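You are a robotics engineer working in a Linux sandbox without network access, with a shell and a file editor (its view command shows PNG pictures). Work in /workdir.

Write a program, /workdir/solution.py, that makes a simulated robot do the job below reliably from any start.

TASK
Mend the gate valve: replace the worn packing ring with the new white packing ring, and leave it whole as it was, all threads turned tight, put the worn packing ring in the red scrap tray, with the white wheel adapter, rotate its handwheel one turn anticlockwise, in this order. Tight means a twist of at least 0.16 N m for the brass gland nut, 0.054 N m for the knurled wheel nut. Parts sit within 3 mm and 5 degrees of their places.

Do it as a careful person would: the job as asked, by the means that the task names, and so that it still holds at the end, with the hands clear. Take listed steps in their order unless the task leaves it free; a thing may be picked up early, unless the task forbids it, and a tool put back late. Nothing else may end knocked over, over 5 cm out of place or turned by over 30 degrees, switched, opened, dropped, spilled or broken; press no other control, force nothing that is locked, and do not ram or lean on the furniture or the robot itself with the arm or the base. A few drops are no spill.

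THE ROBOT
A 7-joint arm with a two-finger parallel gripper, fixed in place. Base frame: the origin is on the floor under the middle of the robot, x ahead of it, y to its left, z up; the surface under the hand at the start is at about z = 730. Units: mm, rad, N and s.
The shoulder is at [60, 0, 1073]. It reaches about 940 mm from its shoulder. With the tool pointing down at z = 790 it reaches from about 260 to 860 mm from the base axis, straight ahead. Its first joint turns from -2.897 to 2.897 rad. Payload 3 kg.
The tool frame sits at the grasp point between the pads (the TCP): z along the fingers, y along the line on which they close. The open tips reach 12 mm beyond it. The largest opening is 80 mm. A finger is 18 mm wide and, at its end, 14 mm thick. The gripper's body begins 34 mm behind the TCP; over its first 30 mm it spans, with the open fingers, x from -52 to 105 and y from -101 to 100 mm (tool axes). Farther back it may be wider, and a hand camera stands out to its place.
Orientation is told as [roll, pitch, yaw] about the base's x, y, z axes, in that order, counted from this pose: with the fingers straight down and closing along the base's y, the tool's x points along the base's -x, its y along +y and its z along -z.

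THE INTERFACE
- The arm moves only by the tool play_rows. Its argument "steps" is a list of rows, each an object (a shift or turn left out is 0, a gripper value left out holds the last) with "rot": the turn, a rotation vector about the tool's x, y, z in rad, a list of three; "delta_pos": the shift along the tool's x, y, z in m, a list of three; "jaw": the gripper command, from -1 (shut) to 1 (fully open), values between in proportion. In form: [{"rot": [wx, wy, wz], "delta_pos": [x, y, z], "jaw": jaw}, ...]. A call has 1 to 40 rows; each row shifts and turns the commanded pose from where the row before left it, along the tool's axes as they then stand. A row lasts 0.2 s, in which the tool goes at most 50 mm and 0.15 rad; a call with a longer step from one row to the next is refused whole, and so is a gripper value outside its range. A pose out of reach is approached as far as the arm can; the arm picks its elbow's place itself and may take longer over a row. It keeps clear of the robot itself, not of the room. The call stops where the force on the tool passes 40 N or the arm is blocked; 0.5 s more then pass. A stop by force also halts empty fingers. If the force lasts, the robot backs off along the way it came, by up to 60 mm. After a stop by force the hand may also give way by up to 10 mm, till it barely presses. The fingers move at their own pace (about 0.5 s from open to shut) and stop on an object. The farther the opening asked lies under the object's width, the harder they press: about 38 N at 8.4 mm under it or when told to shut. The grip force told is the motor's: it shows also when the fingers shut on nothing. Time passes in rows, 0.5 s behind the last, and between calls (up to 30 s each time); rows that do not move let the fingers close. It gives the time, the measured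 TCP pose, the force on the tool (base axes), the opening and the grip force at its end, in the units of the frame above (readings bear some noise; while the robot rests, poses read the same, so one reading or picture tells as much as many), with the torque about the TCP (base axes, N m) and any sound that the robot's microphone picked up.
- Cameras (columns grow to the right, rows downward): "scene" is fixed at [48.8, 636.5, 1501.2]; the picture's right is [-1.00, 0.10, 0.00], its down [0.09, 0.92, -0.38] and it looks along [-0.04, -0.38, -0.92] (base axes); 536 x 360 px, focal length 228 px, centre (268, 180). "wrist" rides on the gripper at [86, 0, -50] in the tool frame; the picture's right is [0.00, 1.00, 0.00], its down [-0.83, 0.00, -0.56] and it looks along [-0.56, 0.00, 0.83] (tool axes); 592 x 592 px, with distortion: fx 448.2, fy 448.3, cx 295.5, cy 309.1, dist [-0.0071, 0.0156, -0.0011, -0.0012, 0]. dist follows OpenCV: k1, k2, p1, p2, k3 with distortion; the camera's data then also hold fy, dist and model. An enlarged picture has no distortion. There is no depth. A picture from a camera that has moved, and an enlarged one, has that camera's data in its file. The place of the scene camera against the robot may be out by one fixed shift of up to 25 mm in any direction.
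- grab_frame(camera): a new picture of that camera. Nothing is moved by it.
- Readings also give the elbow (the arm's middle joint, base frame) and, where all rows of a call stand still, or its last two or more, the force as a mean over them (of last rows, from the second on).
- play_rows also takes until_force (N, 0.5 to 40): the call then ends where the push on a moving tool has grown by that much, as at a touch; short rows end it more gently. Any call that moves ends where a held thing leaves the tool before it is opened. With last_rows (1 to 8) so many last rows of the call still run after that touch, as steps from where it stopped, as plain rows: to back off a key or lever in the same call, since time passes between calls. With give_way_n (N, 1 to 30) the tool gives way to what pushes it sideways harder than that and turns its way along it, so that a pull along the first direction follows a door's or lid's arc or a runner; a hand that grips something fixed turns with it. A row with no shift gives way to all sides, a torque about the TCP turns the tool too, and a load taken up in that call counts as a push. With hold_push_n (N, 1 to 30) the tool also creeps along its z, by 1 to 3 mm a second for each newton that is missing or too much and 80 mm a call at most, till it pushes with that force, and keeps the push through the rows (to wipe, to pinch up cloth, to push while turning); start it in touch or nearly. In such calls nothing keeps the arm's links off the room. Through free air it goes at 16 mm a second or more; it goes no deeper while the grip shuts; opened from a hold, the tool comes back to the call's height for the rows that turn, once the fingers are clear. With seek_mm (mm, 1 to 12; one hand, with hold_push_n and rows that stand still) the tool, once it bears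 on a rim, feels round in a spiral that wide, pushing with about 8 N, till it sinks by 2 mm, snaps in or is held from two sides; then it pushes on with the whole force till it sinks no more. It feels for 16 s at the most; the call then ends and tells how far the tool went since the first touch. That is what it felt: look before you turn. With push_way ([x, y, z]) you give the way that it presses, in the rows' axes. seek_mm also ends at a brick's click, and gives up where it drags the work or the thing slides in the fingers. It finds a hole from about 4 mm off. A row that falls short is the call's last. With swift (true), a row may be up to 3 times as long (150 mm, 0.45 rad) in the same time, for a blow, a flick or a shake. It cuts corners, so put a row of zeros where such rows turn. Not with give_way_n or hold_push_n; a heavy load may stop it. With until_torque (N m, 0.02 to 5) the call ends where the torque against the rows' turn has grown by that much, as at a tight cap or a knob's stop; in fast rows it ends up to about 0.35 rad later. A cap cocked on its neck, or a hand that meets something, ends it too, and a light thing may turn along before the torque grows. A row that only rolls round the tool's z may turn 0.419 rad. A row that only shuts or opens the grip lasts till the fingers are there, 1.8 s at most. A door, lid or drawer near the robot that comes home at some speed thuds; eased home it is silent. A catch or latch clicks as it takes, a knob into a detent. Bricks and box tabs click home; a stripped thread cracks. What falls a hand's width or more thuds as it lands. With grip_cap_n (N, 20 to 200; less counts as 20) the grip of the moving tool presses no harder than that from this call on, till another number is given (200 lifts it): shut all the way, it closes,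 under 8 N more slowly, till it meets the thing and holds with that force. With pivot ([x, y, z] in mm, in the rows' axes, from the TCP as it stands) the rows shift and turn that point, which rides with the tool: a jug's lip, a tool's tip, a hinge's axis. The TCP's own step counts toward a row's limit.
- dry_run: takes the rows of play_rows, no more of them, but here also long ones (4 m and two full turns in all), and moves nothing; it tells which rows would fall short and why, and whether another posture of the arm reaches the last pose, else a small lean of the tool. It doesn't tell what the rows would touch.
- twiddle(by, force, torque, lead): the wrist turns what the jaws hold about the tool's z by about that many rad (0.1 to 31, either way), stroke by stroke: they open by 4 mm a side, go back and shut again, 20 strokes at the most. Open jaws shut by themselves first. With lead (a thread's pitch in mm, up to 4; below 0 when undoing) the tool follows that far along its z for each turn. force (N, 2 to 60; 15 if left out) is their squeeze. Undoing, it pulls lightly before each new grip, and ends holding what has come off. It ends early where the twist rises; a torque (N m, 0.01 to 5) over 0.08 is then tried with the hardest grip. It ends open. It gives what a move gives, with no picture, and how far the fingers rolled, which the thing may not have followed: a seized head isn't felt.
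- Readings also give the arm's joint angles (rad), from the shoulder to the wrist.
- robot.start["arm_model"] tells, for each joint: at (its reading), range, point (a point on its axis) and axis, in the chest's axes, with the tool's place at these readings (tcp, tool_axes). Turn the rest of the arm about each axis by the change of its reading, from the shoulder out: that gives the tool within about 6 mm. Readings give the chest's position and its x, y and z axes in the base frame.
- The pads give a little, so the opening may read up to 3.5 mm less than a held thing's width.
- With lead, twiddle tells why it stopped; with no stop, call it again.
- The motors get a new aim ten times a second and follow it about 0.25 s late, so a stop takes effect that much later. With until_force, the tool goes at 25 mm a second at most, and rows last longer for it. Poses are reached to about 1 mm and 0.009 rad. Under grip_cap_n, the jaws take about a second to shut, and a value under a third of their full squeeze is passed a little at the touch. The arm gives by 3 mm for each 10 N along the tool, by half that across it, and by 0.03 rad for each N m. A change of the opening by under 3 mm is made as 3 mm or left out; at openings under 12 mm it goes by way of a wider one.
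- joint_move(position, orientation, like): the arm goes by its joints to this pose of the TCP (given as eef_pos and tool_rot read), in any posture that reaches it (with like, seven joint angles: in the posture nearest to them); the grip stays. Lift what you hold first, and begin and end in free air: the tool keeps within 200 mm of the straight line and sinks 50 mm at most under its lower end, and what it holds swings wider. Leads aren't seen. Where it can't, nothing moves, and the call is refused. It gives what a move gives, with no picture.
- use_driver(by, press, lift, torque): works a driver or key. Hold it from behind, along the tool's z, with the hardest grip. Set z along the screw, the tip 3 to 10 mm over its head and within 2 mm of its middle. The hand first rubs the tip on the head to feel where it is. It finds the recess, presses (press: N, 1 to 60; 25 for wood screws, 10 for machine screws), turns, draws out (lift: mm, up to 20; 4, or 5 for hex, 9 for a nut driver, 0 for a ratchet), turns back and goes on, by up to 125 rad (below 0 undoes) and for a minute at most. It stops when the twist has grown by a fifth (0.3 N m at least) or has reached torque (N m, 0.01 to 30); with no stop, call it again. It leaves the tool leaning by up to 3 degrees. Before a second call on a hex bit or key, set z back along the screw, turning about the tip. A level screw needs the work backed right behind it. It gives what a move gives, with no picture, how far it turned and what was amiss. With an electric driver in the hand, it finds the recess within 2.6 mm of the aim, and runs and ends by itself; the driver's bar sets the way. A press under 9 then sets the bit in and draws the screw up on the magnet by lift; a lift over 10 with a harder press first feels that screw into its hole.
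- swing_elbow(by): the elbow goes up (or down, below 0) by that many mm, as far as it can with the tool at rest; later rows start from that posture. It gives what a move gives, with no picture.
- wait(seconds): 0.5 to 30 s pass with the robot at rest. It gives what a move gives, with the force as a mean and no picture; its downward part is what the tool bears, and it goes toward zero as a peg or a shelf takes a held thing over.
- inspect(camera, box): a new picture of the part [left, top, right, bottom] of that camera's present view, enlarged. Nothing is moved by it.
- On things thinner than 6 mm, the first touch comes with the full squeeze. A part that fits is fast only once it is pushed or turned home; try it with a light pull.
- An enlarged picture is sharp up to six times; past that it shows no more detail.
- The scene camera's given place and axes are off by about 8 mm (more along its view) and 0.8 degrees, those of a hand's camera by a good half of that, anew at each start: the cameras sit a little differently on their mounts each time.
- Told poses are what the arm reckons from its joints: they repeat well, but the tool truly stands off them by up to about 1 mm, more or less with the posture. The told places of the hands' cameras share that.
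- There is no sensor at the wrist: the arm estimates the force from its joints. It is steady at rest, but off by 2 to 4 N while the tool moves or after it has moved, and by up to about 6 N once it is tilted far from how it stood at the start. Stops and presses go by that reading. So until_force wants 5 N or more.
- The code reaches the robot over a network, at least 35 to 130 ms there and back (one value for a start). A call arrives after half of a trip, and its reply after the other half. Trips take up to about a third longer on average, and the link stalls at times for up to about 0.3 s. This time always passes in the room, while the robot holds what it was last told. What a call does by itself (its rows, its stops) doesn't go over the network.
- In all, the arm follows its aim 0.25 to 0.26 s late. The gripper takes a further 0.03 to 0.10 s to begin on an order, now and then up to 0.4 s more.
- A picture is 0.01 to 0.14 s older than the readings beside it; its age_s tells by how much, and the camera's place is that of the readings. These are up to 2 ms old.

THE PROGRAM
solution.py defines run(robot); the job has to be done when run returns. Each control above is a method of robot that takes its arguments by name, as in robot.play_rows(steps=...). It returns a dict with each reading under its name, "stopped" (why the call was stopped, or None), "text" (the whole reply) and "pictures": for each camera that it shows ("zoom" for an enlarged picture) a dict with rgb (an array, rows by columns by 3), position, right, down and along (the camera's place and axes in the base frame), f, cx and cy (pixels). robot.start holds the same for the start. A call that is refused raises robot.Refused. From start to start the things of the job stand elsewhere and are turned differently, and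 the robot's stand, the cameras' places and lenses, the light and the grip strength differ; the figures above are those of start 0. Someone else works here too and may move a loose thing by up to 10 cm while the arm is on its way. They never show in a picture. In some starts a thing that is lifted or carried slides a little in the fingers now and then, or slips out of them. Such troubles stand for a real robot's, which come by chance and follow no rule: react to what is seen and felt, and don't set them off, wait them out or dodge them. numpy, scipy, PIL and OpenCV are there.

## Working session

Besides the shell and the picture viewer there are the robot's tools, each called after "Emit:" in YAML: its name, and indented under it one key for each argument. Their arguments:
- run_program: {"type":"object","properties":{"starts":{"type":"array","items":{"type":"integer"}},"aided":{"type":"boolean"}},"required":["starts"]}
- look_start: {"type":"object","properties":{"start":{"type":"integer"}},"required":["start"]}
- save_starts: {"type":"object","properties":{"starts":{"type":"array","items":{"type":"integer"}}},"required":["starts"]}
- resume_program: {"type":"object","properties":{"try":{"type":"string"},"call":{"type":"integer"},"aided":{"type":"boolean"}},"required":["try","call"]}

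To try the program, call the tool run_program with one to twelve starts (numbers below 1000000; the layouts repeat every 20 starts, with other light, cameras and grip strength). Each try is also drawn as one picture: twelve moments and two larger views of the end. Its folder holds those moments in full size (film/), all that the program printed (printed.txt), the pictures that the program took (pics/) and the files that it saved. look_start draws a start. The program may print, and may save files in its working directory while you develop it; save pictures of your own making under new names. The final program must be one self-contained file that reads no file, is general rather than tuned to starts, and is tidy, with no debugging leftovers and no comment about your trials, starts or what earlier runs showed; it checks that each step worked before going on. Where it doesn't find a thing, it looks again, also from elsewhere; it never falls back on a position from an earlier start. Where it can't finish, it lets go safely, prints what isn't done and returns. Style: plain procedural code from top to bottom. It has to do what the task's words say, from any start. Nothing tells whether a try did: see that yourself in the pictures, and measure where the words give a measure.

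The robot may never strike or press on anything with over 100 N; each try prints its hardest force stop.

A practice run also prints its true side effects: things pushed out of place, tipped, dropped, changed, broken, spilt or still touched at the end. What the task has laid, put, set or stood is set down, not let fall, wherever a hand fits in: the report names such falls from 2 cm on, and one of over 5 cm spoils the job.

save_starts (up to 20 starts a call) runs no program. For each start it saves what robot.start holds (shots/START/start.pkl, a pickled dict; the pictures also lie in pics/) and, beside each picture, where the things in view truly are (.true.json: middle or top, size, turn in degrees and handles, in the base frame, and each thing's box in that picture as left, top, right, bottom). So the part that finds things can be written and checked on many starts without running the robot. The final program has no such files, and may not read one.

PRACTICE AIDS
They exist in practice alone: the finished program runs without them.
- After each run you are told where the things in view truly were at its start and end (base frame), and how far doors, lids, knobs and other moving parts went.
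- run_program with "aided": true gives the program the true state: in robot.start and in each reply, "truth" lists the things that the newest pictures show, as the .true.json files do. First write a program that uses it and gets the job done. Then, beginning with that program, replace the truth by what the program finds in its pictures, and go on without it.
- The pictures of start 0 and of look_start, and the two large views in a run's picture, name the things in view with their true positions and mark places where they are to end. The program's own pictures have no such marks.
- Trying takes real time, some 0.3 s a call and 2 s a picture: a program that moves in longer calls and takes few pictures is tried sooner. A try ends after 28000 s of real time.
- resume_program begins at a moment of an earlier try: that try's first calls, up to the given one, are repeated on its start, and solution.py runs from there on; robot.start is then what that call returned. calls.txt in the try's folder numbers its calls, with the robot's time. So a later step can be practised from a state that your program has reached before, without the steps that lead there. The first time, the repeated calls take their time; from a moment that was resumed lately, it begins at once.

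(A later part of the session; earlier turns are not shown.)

```bash
cd /workdir && sed -n 1,420p solution.py
```

```text
"""Repacks a gate valve, scraps the worn ring and opens the valve by one turn.

Units are mm, rad and N; places are in the robot's base frame. Things are found
by matching their edges in the pictures of the wrist camera.
"""
from itertools import product
from types import SimpleNamespace

import cv2
import numpy as np
from scipy.optimize import least_squares
from scipy.spatial.transform import Rotation

TAU = 2 * np.pi
UP = np.array([0.0, 0.0, 1.0])
FINGERS_DOWN = np.diag([-1.0, 1.0, -1.0])

BENCH = 730.0           # rough height of the bench top
STEM_TIP = 140.0        # heights over the bench top
TRAVEL = 172.0
OVERVIEW = 310.0
GATE = 60.0             # a load keeps this far from the middle of the pipe
FINGER_TIP = 12.0       # along the tool from the TCP
PALM = -34.0
WRIST = (88.0, 207.0)    # from the wrist joint to the TCP, across and along the tool
ARM_LENGTH = 703.0      # the wrist joint keeps within this of the shoulder
WRIST_RANGE = (-1.8, 3.35)   # the hand's yaw against the bearing of the arm
GIVE = 0.3              # the arm yields by so many mm for each N along the tool
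NO_ROOM = -7.0          # a reckoned gap round the hand at which it is sure to touch
SURE = 0.5              # least score of a match
PLAY = 0.19             # the adapter's free turn on the handwheel, either way
FIN_GRIPS = ((0, 13.7, (0, 10, -10, 20, -20)), (TAU / 4, 67.6, (0,)))   # twist, width, shifts along the fin
TURN_TOLERANCE = 0.07
TRIES = 8


class Mishap(Exception):
    """A step went wrong and has to be tried again."""


def spin(angle):
    return Rotation.from_euler("z", angle).as_matrix()


def heading(axes):
    """The yaw of a thing (z up) or of the hand (z down), whichever way it leans."""
    up = np.sign(axes[2, 2])
    return np.arctan2(up * axes[1, 0] - axes[0, 1], up * axes[0, 0] + axes[1, 1])


def tilt(axes):
    return np.arccos(np.clip(axes[2, 2], -1, 1))


def wrap(angle, period=TAU):
    return (angle + period / 2) % period - period / 2


def apart(a, b):
    """Distance over the ground."""
    return np.linalg.norm(np.asarray(a)[..., :2] - np.asarray(b)[..., :2], axis=-1)


def box(low, high):
    return np.array(list(product(*zip(low, high))), float)


# ---------------------------------------------------------------- outlines
# An outline is an array of edge points in the thing's own frame (origin at the
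# middle of its top, z up). Columns: place (3), tangent (3), the way it must face
# to be seen (3, or none), and a bulge that moves it sideways in the picture (1),
# which gives the silhouette of a rod or tube round it.

def circle(radius, z, count, side=0):
    """side 0: seen from above; 1: seen from outside; -1: seen from inside."""
    a = (np.arange(count) + 0.5) / count * TAU
    c, s, o = np.cos(a), np.sin(a), np.zeros(count)
    facing = np.c_[side * c, side * s, o + (side == 0)]
    return np.c_[radius * c, radius * s, o + z, -s, c, o, facing, o]


def line(a, b, count, facing=(0, 0, 1), bulge=0.0):
    a, b = np.array(a, float), np.array(b, float)
    k = (np.arange(count)[:, None] + 0.5) / count
    rest = np.r_[(b - a) / np.linalg.norm(b - a), facing, bulge]
    return np.c_[a + k * (b - a), np.tile(rest, (count, 1))]


def polygon(corners, z, count, outside=False):
    """Corners run anticlockwise; outside: each side is seen from outside only."""
    sides = []
    for a, b in zip(corners, np.roll(corners, -1, 0)):
        facing = (b[1] - a[1], a[0] - b[0], 0) if outside else (0, 0, 1)
        sides.append(line([*a, z], [*b, z], count, facing))
    return np.vstack(sides)


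def regular(sides, across_flats):
    a = np.arange(sides) * TAU / sides
    return across_flats / 2 / np.cos(np.pi / sides) * np.c_[np.cos(a), np.sin(a)]


def rectangle(length, width):
    return np.array([[1, 1], [-1, 1], [-1, -1], [1, -1]]) * [length / 2, width / 2]


def ring_outline(outer, bore, height, bevel, bore_bevel):
    return np.vstack([circle(outer - bevel, 0, 40), circle(outer, -bevel, 40, 1),
                      circle(bore + bore_bevel, 0, 32), circle(bore, -bore_bevel, 32, -1),
                      circle(outer, bevel - height, 40, 1)])


def gland_outline(*holes):
    corners = regular(6, 23.78)
    edges = [line([*c, -0.1], [*c, -26], 8, (*c, 0)) for c in corners * 0.997]
    edges += [polygon(regular(6, 23.58), 0, 10), polygon(corners, -0.1, 8, True), polygon(corners, -26, 8, True)]
    for hole in holes:
        edges += [circle(hole + 0.1, 0, 32), circle(hole, -0.1, 32, -1)]
    return np.vstack(edges)


def rim_outline(z):
    """The handwheel's rim: a tube with six lobes."""
    a = np.linspace(0, TAU, 720, endpoint=False)
    radius = np.cos(6 * np.outer(a, range(4))) @ (21.39, 1.72, 0.66, 0.23)
    centre = np.c_[radius * np.cos(a), radius * np.sin(a), np.full(720, z)]
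    tangent = np.roll(centre, -1, 0) - np.roll(centre, 1, 0)
    tangent /= np.linalg.norm(tangent, axis=1, keepdims=True)
    rim = np.c_[centre, tangent, np.tile([0, 0, 1, 5.05], (720, 1))]
    return rim[np.isin(np.arange(720) % 120, (0, 2, 4, 7, 12, 24, 36, 48, 60, 72, 84, 96, 108, 113, 116, 118))]


def wheel_outline(rim_z, square=True):
    hole = [polygon(rectangle(5.85, 5.85), 0, 10)] if square else []
    return np.vstack([rim_outline(rim_z), circle(8.51, 0, 48), *hole])


def nut_outline(top):
    return np.vstack([circle(8.32, top, 48), circle(3.27, top, 32), circle(2.74, top - 0.54, 32, -1)])


def flanks(radius, upper, lower, count):
    """The silhouette of an upright rod."""
    return np.vstack([line([0, 0, upper], [0, 0, lower], count, (0, 0, 0), s * radius) for s in (1, -1)])


def moved(outline, turn, shift):
    vectors = (outline[:, :9].reshape(-1, 3) @ turn.T).reshape(-1, 9)
    return np.c_[vectors[:, :3] + shift, vectors[:, 3:], outline[:, 9]]


def both_ends(top, foot, length):
    """A part's outline for any side, from those of its two ends; what lies inside it is left out."""
    whole = np.vstack([top, moved(foot, FINGERS_DOWN, -UP * length)])
    return whole[(whole[:, :2] * whole[:, 6:8]).sum(1) >= 0]


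def adapter_outline():
    """A disc with a boss and a rounded fin along x, which hides what lies close behind it."""
    rims = np.vstack([circle(36, -43.2, 60), circle(15, -29.1, 24)])
    rims = rims[abs(rims[:, 1]) > 7.5]
    rims[:, 7:9] = np.c_[-np.sign(rims[:, 1]) * rims[:, 2], abs(rims[:, 1]) - 7]
    edges = [rims, circle(36, -60, 40, 1)]
    for s in (1, -1):
        edges += [line([-28, 2.1 * s, -4.9], [28, 2.1 * s, -4.9], 20, (0, -s, 0.2), -4.9 * s),
                  line([29.3 * s, -3, -4.9], [29.3 * s, 3, -4.9], 4, (-s, 0, 0.2), 4.9 * s),
                  line([33.84 * s, -6, -43], [33.84 * s, 6, -43], 6, (s, 0, 0)),
                  line([-12, 6.94 * s, -29.1], [12, 6.94 * s, -29.1], 8, (0, s, 0))]
        for y in (6.94, -6.94):
            edges += [line([33.39 * s, y, -43], [33.39 * s, y, -31], 6, facing) for facing in ((s, 0, -0.3), (0, y, -2))]
            edges.append(line([16 * s, y, -39.25], [33 * s, y, -41.35], 8, (0, y, 0)))
    return np.vstack(edges)


def describe(name, outline, radius, height, **more):
    """The sizes of a thing. A gripper at the thing's yaw, plus twist, takes it the right way.

    symmetry: the turn after which it looks the same (0: it is round); swivel: the doubt in a guess at its yaw.
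    colour, finish: what marks it out in a wide view and in a close one.
    hold: height of the TCP over its top in a grip; width: the opening then, or less by slack.
    leans: those of the hand that can take it from the bench; lean: the one for the stem.
    seat: height of its top over the bench when it is on the valve;
    rest: how much higher it stands before it is screwed down.
    fallen: the other ways in which it can lie, described as things of their own that are down;
    tip: for these, the hand's lean at which it is let go to turn it over.
    """
    usual = dict(symmetry=0, swivel=0.3, grain=0.13, colour=None, finish=None, squeeze=200, slack=3.5, twist=0,
                 leans=(0, 0.3, -0.3, -0.55, 0.6), lean=0, rest=0, lead=0, fallen=(), down=False, tip=0,
                 at=None, axes=np.eye(3), mounted=False, home=None, shunned=())
    return SimpleNamespace(name=name, outline=outline, radius=radius, height=height, **{**usual, **more})


def fallen_form(part, outline, radius, height, lean=-0.3, tip=0.9, **more):
    kept = dict(width=part.width, squeeze=part.squeeze, symmetry=part.symmetry, grain=part.grain,
                colour=part.colour, finish=part.finish, swivel=0.6)
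    return describe(part.name, outline, radius, height, down=True, leans=(lean,), tip=tip, **{**kept, **more})


def upside_down(part, outline, **more):
    return fallen_form(part, outline, part.radius, part.height, **{"hold": -part.height / 3, **more})


def toppled(part, outline, angle, height, middle=None, **more):
    """A part that lies with its top tilted towards -x; it is taken so far from its top as middle says."""
    turn = Rotation.from_euler("zy", [TAU / 4, -angle]).as_matrix()
    outline = moved(outline, turn, turn[:, 2] * (middle or part.height / 2) - UP * height / 2)
    usual = dict(radius=part.radius + 2, hold=-height / 2, width=part.width + 1, symmetry=TAU,
                 grain=max(0.25, part.grain))
    return fallen_form(part, outline, height=height, **{**usual, **more})


def as_lump(form):
    """A fallen part that is to be taken any way round, just to move it."""
    width = min(2 * form.radius, 70)
    return describe(form.name, form.outline, form.radius, form.height, hold=form.hold, width=width, slack=width - 5,
                    squeeze=form.squeeze, grain=form.grain, down=True, at=form.at, axes=form.axes)


def add_fallen_forms(adapter, nut, wheel, gland, *rings):
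    boss = np.vstack([circle(6.31, 0, 48), circle(2.76, 0, 32), circle(6.31, -3, 32, 1), circle(8.24, -3, 48)])
    knurl = [line([*c, -1.5], [*c, -10], 4, (*c, 0)) for c in regular(24, 17.4)]
    whole = both_ends(np.vstack([nut.outline, circle(8.6, -0.6, 24, 1), flanks(8.8, -0.6, -10.8, 20), *knurl]),
                      np.vstack([boss[::2], circle(6.31, 0, 32, 1), circle(8.6, -3.2, 24, 1)]), nut.height)
    nut.fallen = (toppled(nut, whole, TAU / 4, 17.4), toppled(nut, whole, 0.77, 18.8, lean=0, tip=0.8),
                  upside_down(nut, boss))
    mouth = gland_outline(9)
    gland.fallen = (toppled(gland, both_ends(gland.outline, mouth, gland.height), TAU / 4, 23.8),
                    upside_down(gland, mouth))
    whole = both_ends(wheel_outline(-3.59, square=False), wheel_outline(-5.41, square=False), wheel.height)
    wheel.fallen = (upside_down(wheel, wheel_outline(-5.41), lean=-0.55, tip=1.35),
                    toppled(wheel, whole, TAU / 4, 52, width=57))
    mouth = np.vstack([circle(36, 0, 40), circle(32.2, 0, 40)])
    cup = np.vstack([mouth, circle(11, -13, 16), circle(36, -17.6, 32, 1)])
    drum = np.vstack([moved(mouth, FINGERS_DOWN, -60 * UP), circle(36, -42.4, 48, 1), circle(36, -60, 48, 1),
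                      flanks(36, -42.4, -60, 8)])
    whole = np.vstack([drum, line([-28, 0, -3.6], [28, 0, -3.6], 24, (0, -1, 1), -4.9),
                       *(line([29.8 * s, 0, -28], [29.8 * s, 0, -6], 12, (0, -1, 1), 4.9 * s) for s in (1, -1))])
    by_the_drum = dict(middle=52, radius=50, hold=-29, width=72, tip=1.2)
    adapter.fallen = (upside_down(adapter, cup, hold=-8, width=72, symmetry=0),
                      toppled(adapter, whole, 2.15, 68.2, **by_the_drum),
                      toppled(adapter, drum, TAU / 4, 71, **by_the_drum))
    for ring in rings:
        end = np.vstack([ring.outline[:-40], flanks(7.77, -0.5, -ring.height / 2, 7)])
        ring.fallen = (toppled(ring, both_ends(end, end, ring.height), TAU / 4, 15.5, symmetry=TAU / 2),)


def describe_things():
    ring = ring_outline(7.74, 4.3, 7.96, 0.55, 0.76)
    nut = describe("wheel nut", nut_outline(0), 9, 14, hold=3, width=16.7, seat=143, rest=3,
                   finish="brass", lead=1.0, pinch=20, torque=0.09)
    wheel = describe("handwheel", wheel_outline(-3.59), 29, 9, hold=4.3, width=49, seat=129, rest=1,
                     symmetry=TAU / 6, grain=0.3, colour="red")
    gland = describe("gland nut", gland_outline(4.58), 14, 26, hold=2.5, width=23.4, seat=107, rest=4,
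                     symmetry=TAU / 6, finish="brass", lead=1.5, pinch=30, torque=0.25)
    collar = describe("gland ring", ring_outline(7.81, 4.3, 7.03, 0.42, 0.76), 8, 7, hold=6.5, width=14.6,
                      seat=103, finish="brass", squeeze=20)
    worn = describe("worn packing ring", ring, 8, 8, hold=5.8, width=14.3, seat=96, finish="grey", squeeze=20, lean=0.6)
    new = describe("new packing ring", ring, 8, 8, hold=6.0, width=14.3, seat=96, finish="white", squeeze=20)
    adapter = describe("wheel adapter", adapter_outline(), 36, 60, hold=-12, width=13.7, seat=178,
                       symmetry=TAU / 2, swivel=TAU / 4, grain=0.35, colour="pale")
    add_fallen_forms(adapter, nut, wheel, gland, collar, worn, new)
    return dict(
        nut=nut, wheel=wheel, gland=gland, collar=collar, worn=worn, new=new, adapter=adapter,
        crown=describe("handwheel with its nut", np.vstack([rim_outline(-3.59), nut_outline(14)[::2]]), 29, 9,
                       seat=129, symmetry=TAU / 6, grain=0.3),
        tray=describe("scrap tray", polygon(rectangle(106, 85), 0, 24), 70, 26,
                      symmetry=TAU / 2, grain=0.8, colour="red"),
        plate=describe("base plate", polygon(rectangle(400, 90), 0, 40), 205, 18, symmetry=TAU / 2, grain=1.5))


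# ---------------------------------------------------------------- matching

def project(view, points):
    q = (np.asarray(points, float) - view["at"]) @ view["axes"]
    return q[..., :2] / q[..., 2:] * view["f"] + view["centre"]


def on_plane(view, pixels, z):
    d = (np.asarray(pixels, float) - view["centre"]) / view["f"]
    ray = np.concatenate([d, np.ones_like(d[..., :1])], -1) @ view["axes"].T
    return view["at"] + ray * (z - view["at"][2]) / ray[..., 2:]


def hide(view, points):
    """Leaves out of the view whatever lies behind the hull of these points."""
    points = points[(points - view["at"]) @ view["axes"][:, 2] > 10]
    if len(points):
        cv2.fillConvexPoly(view["shown"], cv2.convexHull(project(view, points).astype(np.int32)), 0)


def placed(origin, axes, steps):
    """Poses from steps (shift, then turn, both in the given axes)."""
    turns = Rotation.from_euler("zyx", steps[..., :2:-1]).as_matrix()
    return origin + steps[..., :3] @ axes.T, axes @ turns


def draw(view, outline, origins, axes):
    """Pixels, picture normals and visibility of an outline at many poses."""
    kind = np.float32 if len(origins) > 1 else np.float64
    turn = (view["axes"].T @ axes).astype(kind).transpose(1, 0, 2)
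    shift = ((origins - view["at"]) @ view["axes"]).astype(kind).T
    o = outline.T.astype(kind)
    q, t, facing = turn @ o[:3] + shift[..., None], turn @ o[3:6], turn @ o[6:9]
    normal = np.array([q[1] * t[2] - t[1] * q[2], t[0] * q[2] - q[0] * t[2]])
    normal /= np.hypot(*normal) + 1e-9
    pixels = q[:2] / q[2]
    if o[9].any():
        slant = np.sqrt(1 + (pixels * normal).sum(0) ** 2)
        pixels += normal * slant * o[9] / q[2]
    pixels = pixels * kind(view["f"]) + view["centre"].astype(kind)[:, None, None]
    return pixels, normal, (facing * q).sum(0) <= 0


def edge_field(view, blur):
    """Per pixel: the edge's direction (as a doubled angle) whatever its contrast, and 1 if hidden."""
    smooth = cv2.GaussianBlur(16 * np.sqrt(view["rgb"].astype(np.float32) + 10), (0, 0), blur)
    gx = cv2.Sobel(smooth, cv2.CV_32F, 1, 0) * blur / 8
    gy = cv2.Sobel(smooth, cv2.CV_32F, 0, 1) * blur / 8
    xx, yy, xy = (gx * gx).mean(2), (gy * gy).mean(2), (gx * gy).mean(2)
    shown = view["shown"] / (xx + yy + 1.5)
    return np.dstack([(xx - yy) * shown, 2 * xy * shown, 1 - view["shown"]]).astype(np.float32)


def agreement(view, field, outline, origins, axes, centred=False):
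    """How well the edges run along the outline at each pose; if centred, mere stripes score nothing."""
    scores = []
    for i in range(0, len(origins), 4000):
        (u, v), (nx, ny), seen = draw(view, outline, origins[i:i + 4000], axes[i:i + 4000])
        e = cv2.remap(field, u.astype(np.float32), v.astype(np.float32), cv2.INTER_LINEAR, borderValue=(0, 0, 1))
        ways = np.array([nx * nx - ny * ny, 2 * nx * ny]) * seen
        if centred:
            ways -= seen * ways.sum(2, keepdims=True) / (seen.sum(1, keepdims=True) + 1)
        count = np.maximum((seen * (1 - e[..., 2])).sum(1), 0.75 * seen.sum(1))
        scores.append((e[..., 0] * ways[0] + e[..., 1] * ways[1]).sum(1) / (count + 1))
    return np.concatenate(scores)


def edge_points(view, outline, origin, axes, reach):
    """The strongest edge within reach (pixels) of each visible outline point."""
    pixels, normal, seen = draw(view, outline, origin[None], axes[None])
    pixels, normal = pixels[:, 0].T, normal[:, 0].T
    smooth = cv2.GaussianBlur(view["rgb"].astype(np.float32), (0, 0), 0.9)
    offsets = np.arange(-reach - 0.5, reach + 0.51, 0.25)
    probe = pixels[:, None] + offsets[:, None] * normal[:, None]
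    tangent = normal[:, None, ::-1] * [1, -1]
    profile = sum(cv2.remap(smooth, (probe + k * tangent).astype(np.float32), None, cv2.INTER_CUBIC)
                  for k in (-1.5, 0, 1.5)) / 3
    slope = np.linalg.norm(profile[:, 4:] - profile[:, :-4], axis=2)
    peak = slope.argmax(1)
    good = seen[0] & (peak > 0) & (peak < slope.shape[1] - 1) & (slope.max(1) > 1.5)
    good &= cv2.remap(view["shown"], probe.astype(np.float32), None, cv2.INTER_NEAREST).all(1)
    return (pixels + offsets[peak + 2, None] * normal)[good], good


def misses(view, outline, origin, axes, points):
    """How far (pixels) the drawn outline runs from the edge points found for it."""
    pixels, normal, _ = draw(view, outline, origin[None], axes[None])
    return ((pixels[:, 0].T - points) * normal[:, 0].T).sum(1)


def match(view, outline, origin, span, axes=np.eye(3), grain=0.13):
    """Finds an outline within +-span (3 shifts, 3 turns) of a pose.

    grain is the size (mm) of the finest detail to be matched. Returns the
    origin, the axes and a score from about 0 (nothing) to 1 (every edge seen).
    """
    origin, span = np.array(origin, float), np.array(span, float)
    scale = view["f"] / abs((origin - view["at"]) @ view["axes"][:, 2])
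    size = np.linalg.norm(outline[:, :2], axis=1).max()
    lever = np.array([1, 1, 1, size, size, size])
    grain = max(grain, 0.9 / scale)
    coarse = max(3 * grain, 0.45)
    cells = np.maximum(1, span * lever / coarse / [1, 1, 2, 3, 3, 1.5]).prod()
    random = np.random.default_rng(0)
    steps = random.uniform(-1, 1, (int(np.clip(8 * cells, 3000, 120000)), 6)) * span
    for blur in np.geomspace(coarse, grain, 5):
        field = edge_field(view, max(0.9, blur * scale))
        for _ in range(2):
            scores = agreement(view, field, outline, *placed(origin, axes, steps))
            best = steps[np.argsort(-scores)[:150]]
            jitter = random.normal(size=(3000, 6)) * blur / lever * random.choice([0.5, 1.5], (3000, 1))
            slide = (origin - view["at"]) @ axes
            slide *= 8 * blur / np.linalg.norm(slide) * (span[2] > 0)
            jitter[:, :3] += random.normal(size=(3000, 1)) * slide
            steps = np.vstack([best, np.clip(np.repeat(best, 20, 0) + jitter, -span, span)])
    step, free = best[0], span > 0

    def pose(values):
        step[free] = values
        return placed(origin, axes, step)

    for reach in (2.2, 1.6):
        points, good = edge_points(view, outline, *pose(step[free]), max(1.5, reach * grain * scale))
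        if good.sum() < 15:
            break
        before = step[free].copy()
        fit = least_squares(
            lambda x: np.r_[misses(view, outline[good], *pose(before + x / lever[free]), points), 0.2 * x],
            np.zeros(free.sum()), loss="cauchy", f_scale=0.6)
        pose(before + fit.x / lever[free])
    found, turned = pose(step[free])
    return found, turned, float(agreement(view, field, outline, found[None], turned[None])[0])


def tints(view):
    """Logarithms of red to green and of green to blue, per pixel."""
    level = np.log(cv2.GaussianBlur(view["rgb"].astype(np.float32), (0, 0), 1.5) + 6)
    return level[..., :2] - level[..., 1:]


def coloured(view, colour):
    red, yellow = np.moveaxis(tints(view) - view["white"], 2, 0)
    if colour == "red":
        return (red > 0.55) & (yellow < 0.35)
    if colour == "blue":
        return (red < -0.2) & (yellow < -0.2)
    if colour == "pale":
        return abs(red + yellow) < 0.25
    return (red > 0.08) & (red < 0.5) & (yellow < 0.65) & (red + yellow > 0.25)
```

```bash
cd /workdir && sed -n 420,820p solution.py
```

```text
def sample(view, image, points):
    """An image of the view at these points in space; 0 outside of it."""
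    pixels = project(view, points)
    pixels[(points - view["at"]) @ view["axes"][:, 2] < 10] = -1
    column, row = np.round(pixels).astype(int).T
    inside = (column >= 0) & (row >= 0) & (column < image.shape[1]) & (row < image.shape[0])
    return np.where(inside, image[row * inside, column * inside], 0)


def finish_of(view, thing):
    """Tells parts of the same shape apart by their colour."""
    points = thing.at + thing.outline[:, :3] * (0.8, 0.8, 1) @ thing.axes.T
    warmth = np.median(sample(view, (tints(view) - view["white"]).sum(2), points))
    brightness = np.median(sample(view, view["rgb"].mean(2), points))
    if warmth > 0.45:
        return "brass"
    return "white" if brightness > 105 * np.exp(2 * warmth) else "grey"


def lattice(centre, reach, pitch):
    line_up = np.arange(-reach, reach + 1e-6, pitch)
    x, y = np.meshgrid(line_up, line_up)
    return centre + np.c_[x.ravel(), y.ravel(), np.zeros(x.size)]


def proposals(view, thing, centre, reach, colour, avoid):
    """The likeliest poses of a thing, level with centre, away from the places to avoid."""
    scale = view["f"] / np.linalg.norm(centre - view["at"])
    blur = max((2.8 if thing.down else 3.8) * thing.grain, thing.radius / 20, 0.9 / scale)
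    places = lattice(centre, reach, 1.4 * blur)
    share = np.ones(view["rgb"].shape[:2], np.float32)
    if colour:
        share = cv2.blur(coloured(view, colour).astype(np.float32), (int(40 * scale) + 1,) * 2)
    places = places[sample(view, share, places) > 0.25]
    for other in avoid:
        places = places[apart(places, other.at) > other.radius]
    if not len(places):
        return []
    field = edge_field(view, blur * scale)
    turns = spin(np.arange(0, thing.symmetry + 1e-6, 2.5 * blur / thing.radius)[:, None])
    sparse = thing.outline[::max(2, len(thing.outline) // 100)]
    scores = np.array([agreement(view, field, sparse, places, np.tile(turn, (len(places), 1, 1)), centred=True)
                       for turn in turns])
    found = []
    while len(found) < 4 and scores.max() > 0.28:
        turn, place = np.unravel_index(scores.argmax(), scores.shape)
        found.append((places[place], turns[turn]))
        scores[:, apart(places, places[place]) < thing.radius] = 0
    return found


# ---------------------------------------------------------------- the arm

def hand(yaw, lean=0.0):
    """Tool axes with the fingers down; a lean raises the camera's side."""
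    return Rotation.from_euler("yz", [lean, yaw]).as_matrix() @ FINGERS_DOWN


def bearing(job, at):
    return np.arctan2(at[1] - job.shoulder[1], at[0] - job.shoulder[0])


def wrist_turn(job, at, yaw):
    middle = np.mean(WRIST_RANGE)
    return wrap(yaw - bearing(job, at) - middle) + middle


def within_range(job, at, yaw):
    return WRIST_RANGE[0] < wrist_turn(job, at, yaw) < WRIST_RANGE[1]


def yaws_for(job, at, thing, best=0.0):
    """The yaws at which the hand can take a thing there, first those that turn the wrist nearest to best."""
    if thing.symmetry:
        yaws = heading(thing.axes) + thing.twist + np.arange(0, TAU - 0.1, min(thing.symmetry, TAU / 2))
    else:
        yaws = bearing(job, at) + np.arange(24) * TAU / 24
    yaws = [yaw for yaw in yaws if within_range(job, at, yaw)]
    return sorted(yaws, key=lambda yaw: abs(wrist_turn(job, at, yaw) - best))


def over(job, at, height):
    return np.array([at[0], at[1], job.bench + height])


def within_reach(job, at):
    out = np.r_[at[:2] - job.shoulder[:2], 0]
    return at + out * (np.clip(np.linalg.norm(out), 330, 730) / np.linalg.norm(out) - 1)


def reaches(job, at, axes):
    out = (at - job.shoulder) @ axes
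    return np.hypot(np.hypot(*out[:2]) - WRIST[0], out[2] - WRIST[1]) < ARM_LENGTH


def wrist_bends(job, at, axes):
    """Near the robot, the wrist cannot bend far enough to tilt the hand outwards."""
    return axes[:, 2] @ spin(bearing(job, at))[:, 0] < max(0.01, (apart(at, job.shoulder) - 330) / 400)


def stretch(job, at, axes):
    """The least outward tilt of the hand with which the arm reaches a pose."""
    for angle in np.arange(0, 0.61, 0.1):
        turn = Rotation.from_rotvec(-angle * spin(bearing(job, at))[:, 1]).as_matrix()
        if reaches(job, at, turn @ axes):
            break
    return turn


def note(job, reading, own_motion=False):
    job.reading = reading
    job.at = np.array(reading["eef_pos"], float)
    job.axes = Rotation.from_euler("xyz", reading["tool_rot"]).as_matrix() @ FINGERS_DOWN
    if own_motion or reading["stopped"]:
        job.aim, job.aim_axes = job.at, job.axes
    return reading["stopped"]


def step_between(at, axes, to, to_axes):
    return {"delta_pos": ((to - at) @ axes / 1000).tolist(),
            "rot": Rotation.from_matrix(axes.T @ to_axes).as_rotvec().tolist()}


def follow(job, poses, **options):
    """Goes through the poses, one to a row. Returns why it stopped short, or None."""
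    poses = [(job.aim, job.aim_axes), *poses]
    rows = [step_between(*a, *b) for a, b in zip(poses, poses[1:])]
    job.aim, job.aim_axes = poses[-1]
    for first in range(0, len(rows), 40):
        stop = note(job, job.robot.play_rows(steps=rows[first:first + 40], **options))
        if stop:
            break
    check_hold(job)
    return stop


def path_to(job, to, axes, pace):
    """A straight path, or an arc if it leads far round the robot; the wrist turns as its range allows."""
    at, start = job.aim, job.aim_axes
    round_by = bearing(job, to) - bearing(job, at)
    arc = round_by if abs(round_by) > 0.9 else 0.0
    first, last = at - job.shoulder, spin(-arc) @ (to - job.shoulder)
    length = np.linalg.norm(last - first) + abs(arc) * apart([at, to], job.shoulder).max()
    swing = wrap(heading(axes) - heading(start))
    if abs(swing) > 0.05:
        joint = job.reading["joint angles"][6]
        now = wrap(heading(start) - bearing(job, at) + joint) - joint
        swing = wrist_turn(job, to, heading(axes)) - now + round_by
    rest = Rotation.from_matrix((spin(swing) @ start).T @ axes).as_rotvec()
    count = int(max(length / pace, (abs(swing) + np.linalg.norm(rest)) / 0.14)) + 1
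    return [(job.shoulder + spin(k * arc) @ (first + k * (last - first)),
             spin(k * swing) @ start @ Rotation.from_rotvec(k * rest).as_matrix())
            for k in np.arange(1, count + 1) / count]


def go(job, to, axes=None, pace=40):
    """Moves through free air; pace is in mm for each row."""
    stop = follow(job, path_to(job, to, job.aim_axes if axes is None else axes, pace))
    if not stop and np.linalg.norm(job.at - to) > 6:
        note(job, job.robot.wait(seconds=1.0))
    if stop or np.linalg.norm(job.at - to) > 6:
        job.aim, job.aim_axes = job.at, job.axes
        raise Mishap(f"the arm fell short of its aim ({stop or 'out of reach'})")


def feel_down(job, z, pace, force=8):
    """Lowers the hand to a height; tells whether it touched something before."""
    to = np.r_[job.aim[:2], z]
    return z < job.aim[2] and bool(follow(job, path_to(job, to, job.aim_axes, pace), until_force=force))


def swing(job, angle, climb=0.0, pace=0.12):
    """Turns the hand about the stem; pace is in rad for each row."""
    centre, at, axes = np.r_[job.valve[:2], 0], job.aim, job.aim_axes
    count = int(abs(angle) / pace) + 1
    stop = follow(job, [(centre + spin(k * angle) @ (at - centre) + k * climb * UP, spin(k * angle) @ axes)
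                        for k in np.arange(1, count + 1) / count])
    if stop:
        raise Mishap(f"the arm was stopped: {stop}")


def travel_height(job):
    """The height over the bench at which the hand and its load pass over the valve."""
    hanging = job.held.height + job.held.hold - FINGER_TIP if job.held else 0
    return TRAVEL + max(0, hanging - 15) + 35 * job.adapter.mounted


def rise(job):
    """Goes straight up to the height for travel, gently at first."""
    top = job.bench + travel_height(job)
    for z, pace in ((min(top, job.aim[2] + 20), 6), (top, 25)):
        if job.aim[2] < z - 1:
            go(job, np.r_[job.aim[:2], z], pace=pace)


def gates(job, far):
    """The way of a load from the valve to a place: square to the pipe, then clear of the base plate."""
    along, across, _ = (far - job.valve) @ job.plate.axes
    side = np.copysign(GATE + job.held.radius, across)
    way = [(0, side, 0)]
    if abs(across) < abs(side) and abs(along) > 100:
        way.append((np.clip(along, -230, 230), side, 0))
    return job.valve + np.array(way) @ job.plate.axes.T


def travel(job, to, axes):
    """Goes up, across and down, so as to pass over the valve."""
    if apart(job.aim, to) > 15:
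        rise(job)
        if twisted(job):
            unwind(job)
        stops = [(to, axes)]
        if job.held and apart(job.aim, job.valve) < 40 < apart(to, job.valve):
            stops = [(gate, job.aim_axes) for gate in gates(job, to)] + stops
        elif job.held and apart(to, job.valve) < 40 < apart(job.aim, job.valve):
            stops = [(gate, axes) for gate in gates(job, job.aim)[::-1]] + stops
        for at, turned in stops:
            go(job, over(job, at, max(travel_height(job), to[2] - job.bench)), turned, pace=30 if job.held else 45)
    if np.linalg.norm(to - job.aim) > 0.01 or not np.allclose(axes, job.aim_axes):
        go(job, to, axes, pace=25)
    raise_elbow(job)


def hover(job, at, yaw, higher=0):
    at = over(job, at, travel_height(job) + higher)
    travel(job, at, stretch(job, at, hand(yaw)) @ hand(yaw))


def raise_elbow(job):
    """Long turns of the wrist make the elbow wander sideways; this brings it back."""
    aside = (job.reading["elbow"] - job.shoulder) @ spin(bearing(job, job.at))[:, 1]
    if abs(aside) > 70 and job.at[2] > job.bench + STEM_TIP:
        note(job, job.robot.swing_elbow(by=300))
        check_hold(job)


def twisted(job):
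    return abs(job.reading["joint angles"][2]) > 1.6


def unwind(job):
    """Brings the arm back into its usual posture, high up where its upper arm stands upright."""
    yaw = float(bearing(job, job.at))
    at = over(job, job.shoulder + 540 * spin(yaw)[:, 0], OVERVIEW + 40)
    for to, axes in ((np.r_[job.aim[:2], at[2]], job.aim_axes), (at, hand(yaw))):
        note(job, job.robot.swing_elbow(by=300))
        follow(job, path_to(job, to, axes, 25))
    reading = job.robot.joint_move(position=at.tolist(), orientation=[0, 0, yaw], like=[yaw, 0, 0, 2.1, 0, 1.1, 0])
    note(job, reading, own_motion=True)
    check_hold(job)


def settle(job):
    """Takes out what is left between the aim and the measured pose."""
    for _ in range(4):
        row = step_between(job.at, job.axes, job.aim, job.aim_axes)
        shift, turn = np.linalg.norm(row["delta_pos"]) * 1000, np.linalg.norm(row["rot"])
        if shift < 0.3 and turn < 0.008:
            return
        if shift > 8 or turn > 0.08:
            job.aim, job.aim_axes = job.at, job.axes
            raise Mishap("the arm does not reach its aim")
        if turn < 0.008:
            del row["rot"]
        stop = note(job, job.robot.play_rows(steps=[row]))
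        check_hold(job)
        if stop:
            raise Mishap(f"the arm was stopped: {stop}")


def work_jaws(job, jaw, **options):
    """A stop by force halts the fingers; they are then told again."""
    for _ in range(3):
        if not note(job, job.robot.play_rows(steps=[{"jaw": jaw}], **options)):
            return


def open_to(job, width):
    job.held = None
    if abs(job.reading["width"] - width) > 3:
        work_jaws(job, min(1.0, width / 40 - 1))


def grip(job, thing):
    work_jaws(job, -1.0, grip_cap_n=thing.squeeze)
    if not -thing.slack < job.reading["width"] - thing.width < 4.5:
        open_to(job, thing.width + 20)
        raise Mishap(f"the grip on the {thing.name} missed")
    job.held = thing
    remember_hold(job)


def remember_hold(job):
    job.hold = (job.held.at - job.at) @ job.axes, job.axes.T @ job.held.axes


def check_hold(job):
    """Keeps track of the held thing, and notices when it has left the fingers."""
    thing = job.held
    if thing is None:
        return
    thing.at, thing.axes = job.at + job.axes @ job.hold[0], job.axes @ job.hold[1]
    if job.reading["stopped"]:
        note(job, job.robot.wait(seconds=0.8))
    if job.reading["width"] < thing.width - thing.slack - 1.5:
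        job.held = None
        thing.at, thing.axes = over(job, thing.at, thing.height), spin(heading(thing.axes))
        thing.mounted = apart(thing.at, job.valve) < 10
        raise Mishap(f"the {thing.name} slipped out of the fingers")


# ---------------------------------------------------------------- looking

def picture_axes(picture):
    return Rotation.from_matrix(np.c_[picture["right"], picture["down"], picture["along"]]).as_matrix()


def camera(job, told_axes, picture):
    """The camera's pose, corrected for how it sits on its mount."""
    return dict(at=job.at + told_axes @ job.mount[:3], told_axes=told_axes,
                axes=told_axes @ Rotation.from_rotvec(job.mount[3:]).as_matrix(),
                f=picture["f"], centre=np.array([picture["cx"], picture["cy"]]), white=job.white)


def look(job, points=None):
    """A view from the wrist camera, enlarged round the points if there are any."""
    if points is None:
        picture = job.robot.grab_frame(camera="wrist")["pictures"]["wrist"]
    else:
        pixels = project(camera(job, job.axes @ job.lens_axes, job.lens), points)
        frame = np.array(job.lens["rgb"].shape[1::-1])
        side = int(np.clip(np.ptp(pixels, axis=0).max(), frame.min() / 6, frame.min()))
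        left, top = np.clip((pixels.min(0) + pixels.max(0) - side) / 2, 0, frame - side).astype(int).tolist()
        picture = job.robot.inspect(camera="wrist", box=[left, top, left + side, top + side])["pictures"]["zoom"]
    rgb = np.ascontiguousarray(picture["rgb"])
    if picture.get("dist") is not None:
        ideal = np.array([[picture["f"], 0, picture["cx"]], [0, picture["f"], picture["cy"]], [0, 0, 1]])
        real = ideal.copy()
        real[1, 1] = picture["fy"]
        maps = cv2.initUndistortRectifyMap(real, np.array(picture["dist"], float), None, ideal,
                                           rgb.shape[1::-1], cv2.CV_32FC1)
        rgb = cv2.remap(rgb, *maps, cv2.INTER_CUBIC, borderMode=cv2.BORDER_REPLICATE)
    return dict(camera(job, picture_axes(picture), picture), rgb=rgb, shown=np.ones(rgb.shape[:2], np.uint8))


def sight(job, thing, at, axes, shift, lean=0.0, turn=0.1):
    """Looks for a thing near a pose; if it is there, notes its pose and returns the view."""
    side, up = thing.radius + shift[0] + 1, shift[2] + 1
    view = look(job, at + box((-side, -side, -thing.height - up), (side, side, up)))
    if thing.mounted and at[2] < job.bench + STEM_TIP:
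        girth = circle(2.4 if thing is job.wheel else 4.2, 0, 24)[:, :3]
        hide(view, np.vstack([at + girth, over(job, at, STEM_TIP) + 0.7 * girth]))
    span = [*shift, lean, lean, turn if thing.symmetry else 0]
    found, turned, thing.score = match(view, thing.outline, at, span, axes, thing.grain)
    if thing.score < SURE:
        return None
    if thing.name == job.wheel.name:
        twins = turned @ spin(np.array([[0], [TAU / 6], [-TAU / 6]]))
        field = edge_field(view, max(0.9, 0.6 * thing.grain * view["f"] / np.linalg.norm(found - view["at"])))
        scores = agreement(view, field, thing.outline, np.tile(found, (3, 1)), twins)
        turned, thing.score = twins[scores.argmax()], scores.max()
    thing.at, thing.axes = found, turned
    return view


def sight_on_bench(job, thing, at, axes, shift, turn=0.1):
    view = sight(job, thing, at, axes, shift, turn=turn)
    share = 0.05 if thing.radius > 20 else 0.02
    if view and abs(thing.at[2] - job.bench - thing.height) < share * np.linalg.norm(thing.at - view["at"]):
        thing.at = on_plane(view, project(view, thing.at), job.bench + thing.height)
    return view


def sight_on_stem(job, thing):
    """Tells whether a part is on the stem, in its place or higher, and notes its pose."""
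    seat = over(job, job.valve, thing.seat)
    spare = (STEM_TIP + thing.height - thing.seat) / 2
    for turn in (0.0, 1.2, -1.2):
        hover(job, job.valve, bearing(job, job.valve) + turn)
        axes, doubt = spin(heading(thing.axes)), 0.55 * thing.symmetry
        view = (sight(job, thing, seat + UP * thing.rest / 2, axes, (1.5, 1.5, 3 + thing.rest / 2), turn=doubt)
                or sight(job, thing, seat + UP * spare, axes, (2.5, 2.5, spare), 0.25, doubt))
        if view:
            ray = thing.at - view["at"]
            thing.at = view["at"] + ray * ((seat - view["at"])[:2] @ ray[:2]) / (ray[:2] @ ray[:2])
            return True
    return False


def sight_in_hand(job):
    """Tells whether the held thing is seen, and notes how it sits in the fingers."""
    thing = job.held
    view = (sight(job, thing, thing.at, thing.axes, (3, 3, 5), 0.12, 0.06)
            or sight(job, thing, thing.at, thing.axes, (8, 8, 8), 0.6, 0.3))
    remember_hold(job)
    return view is not None


def loose_things(job):
```

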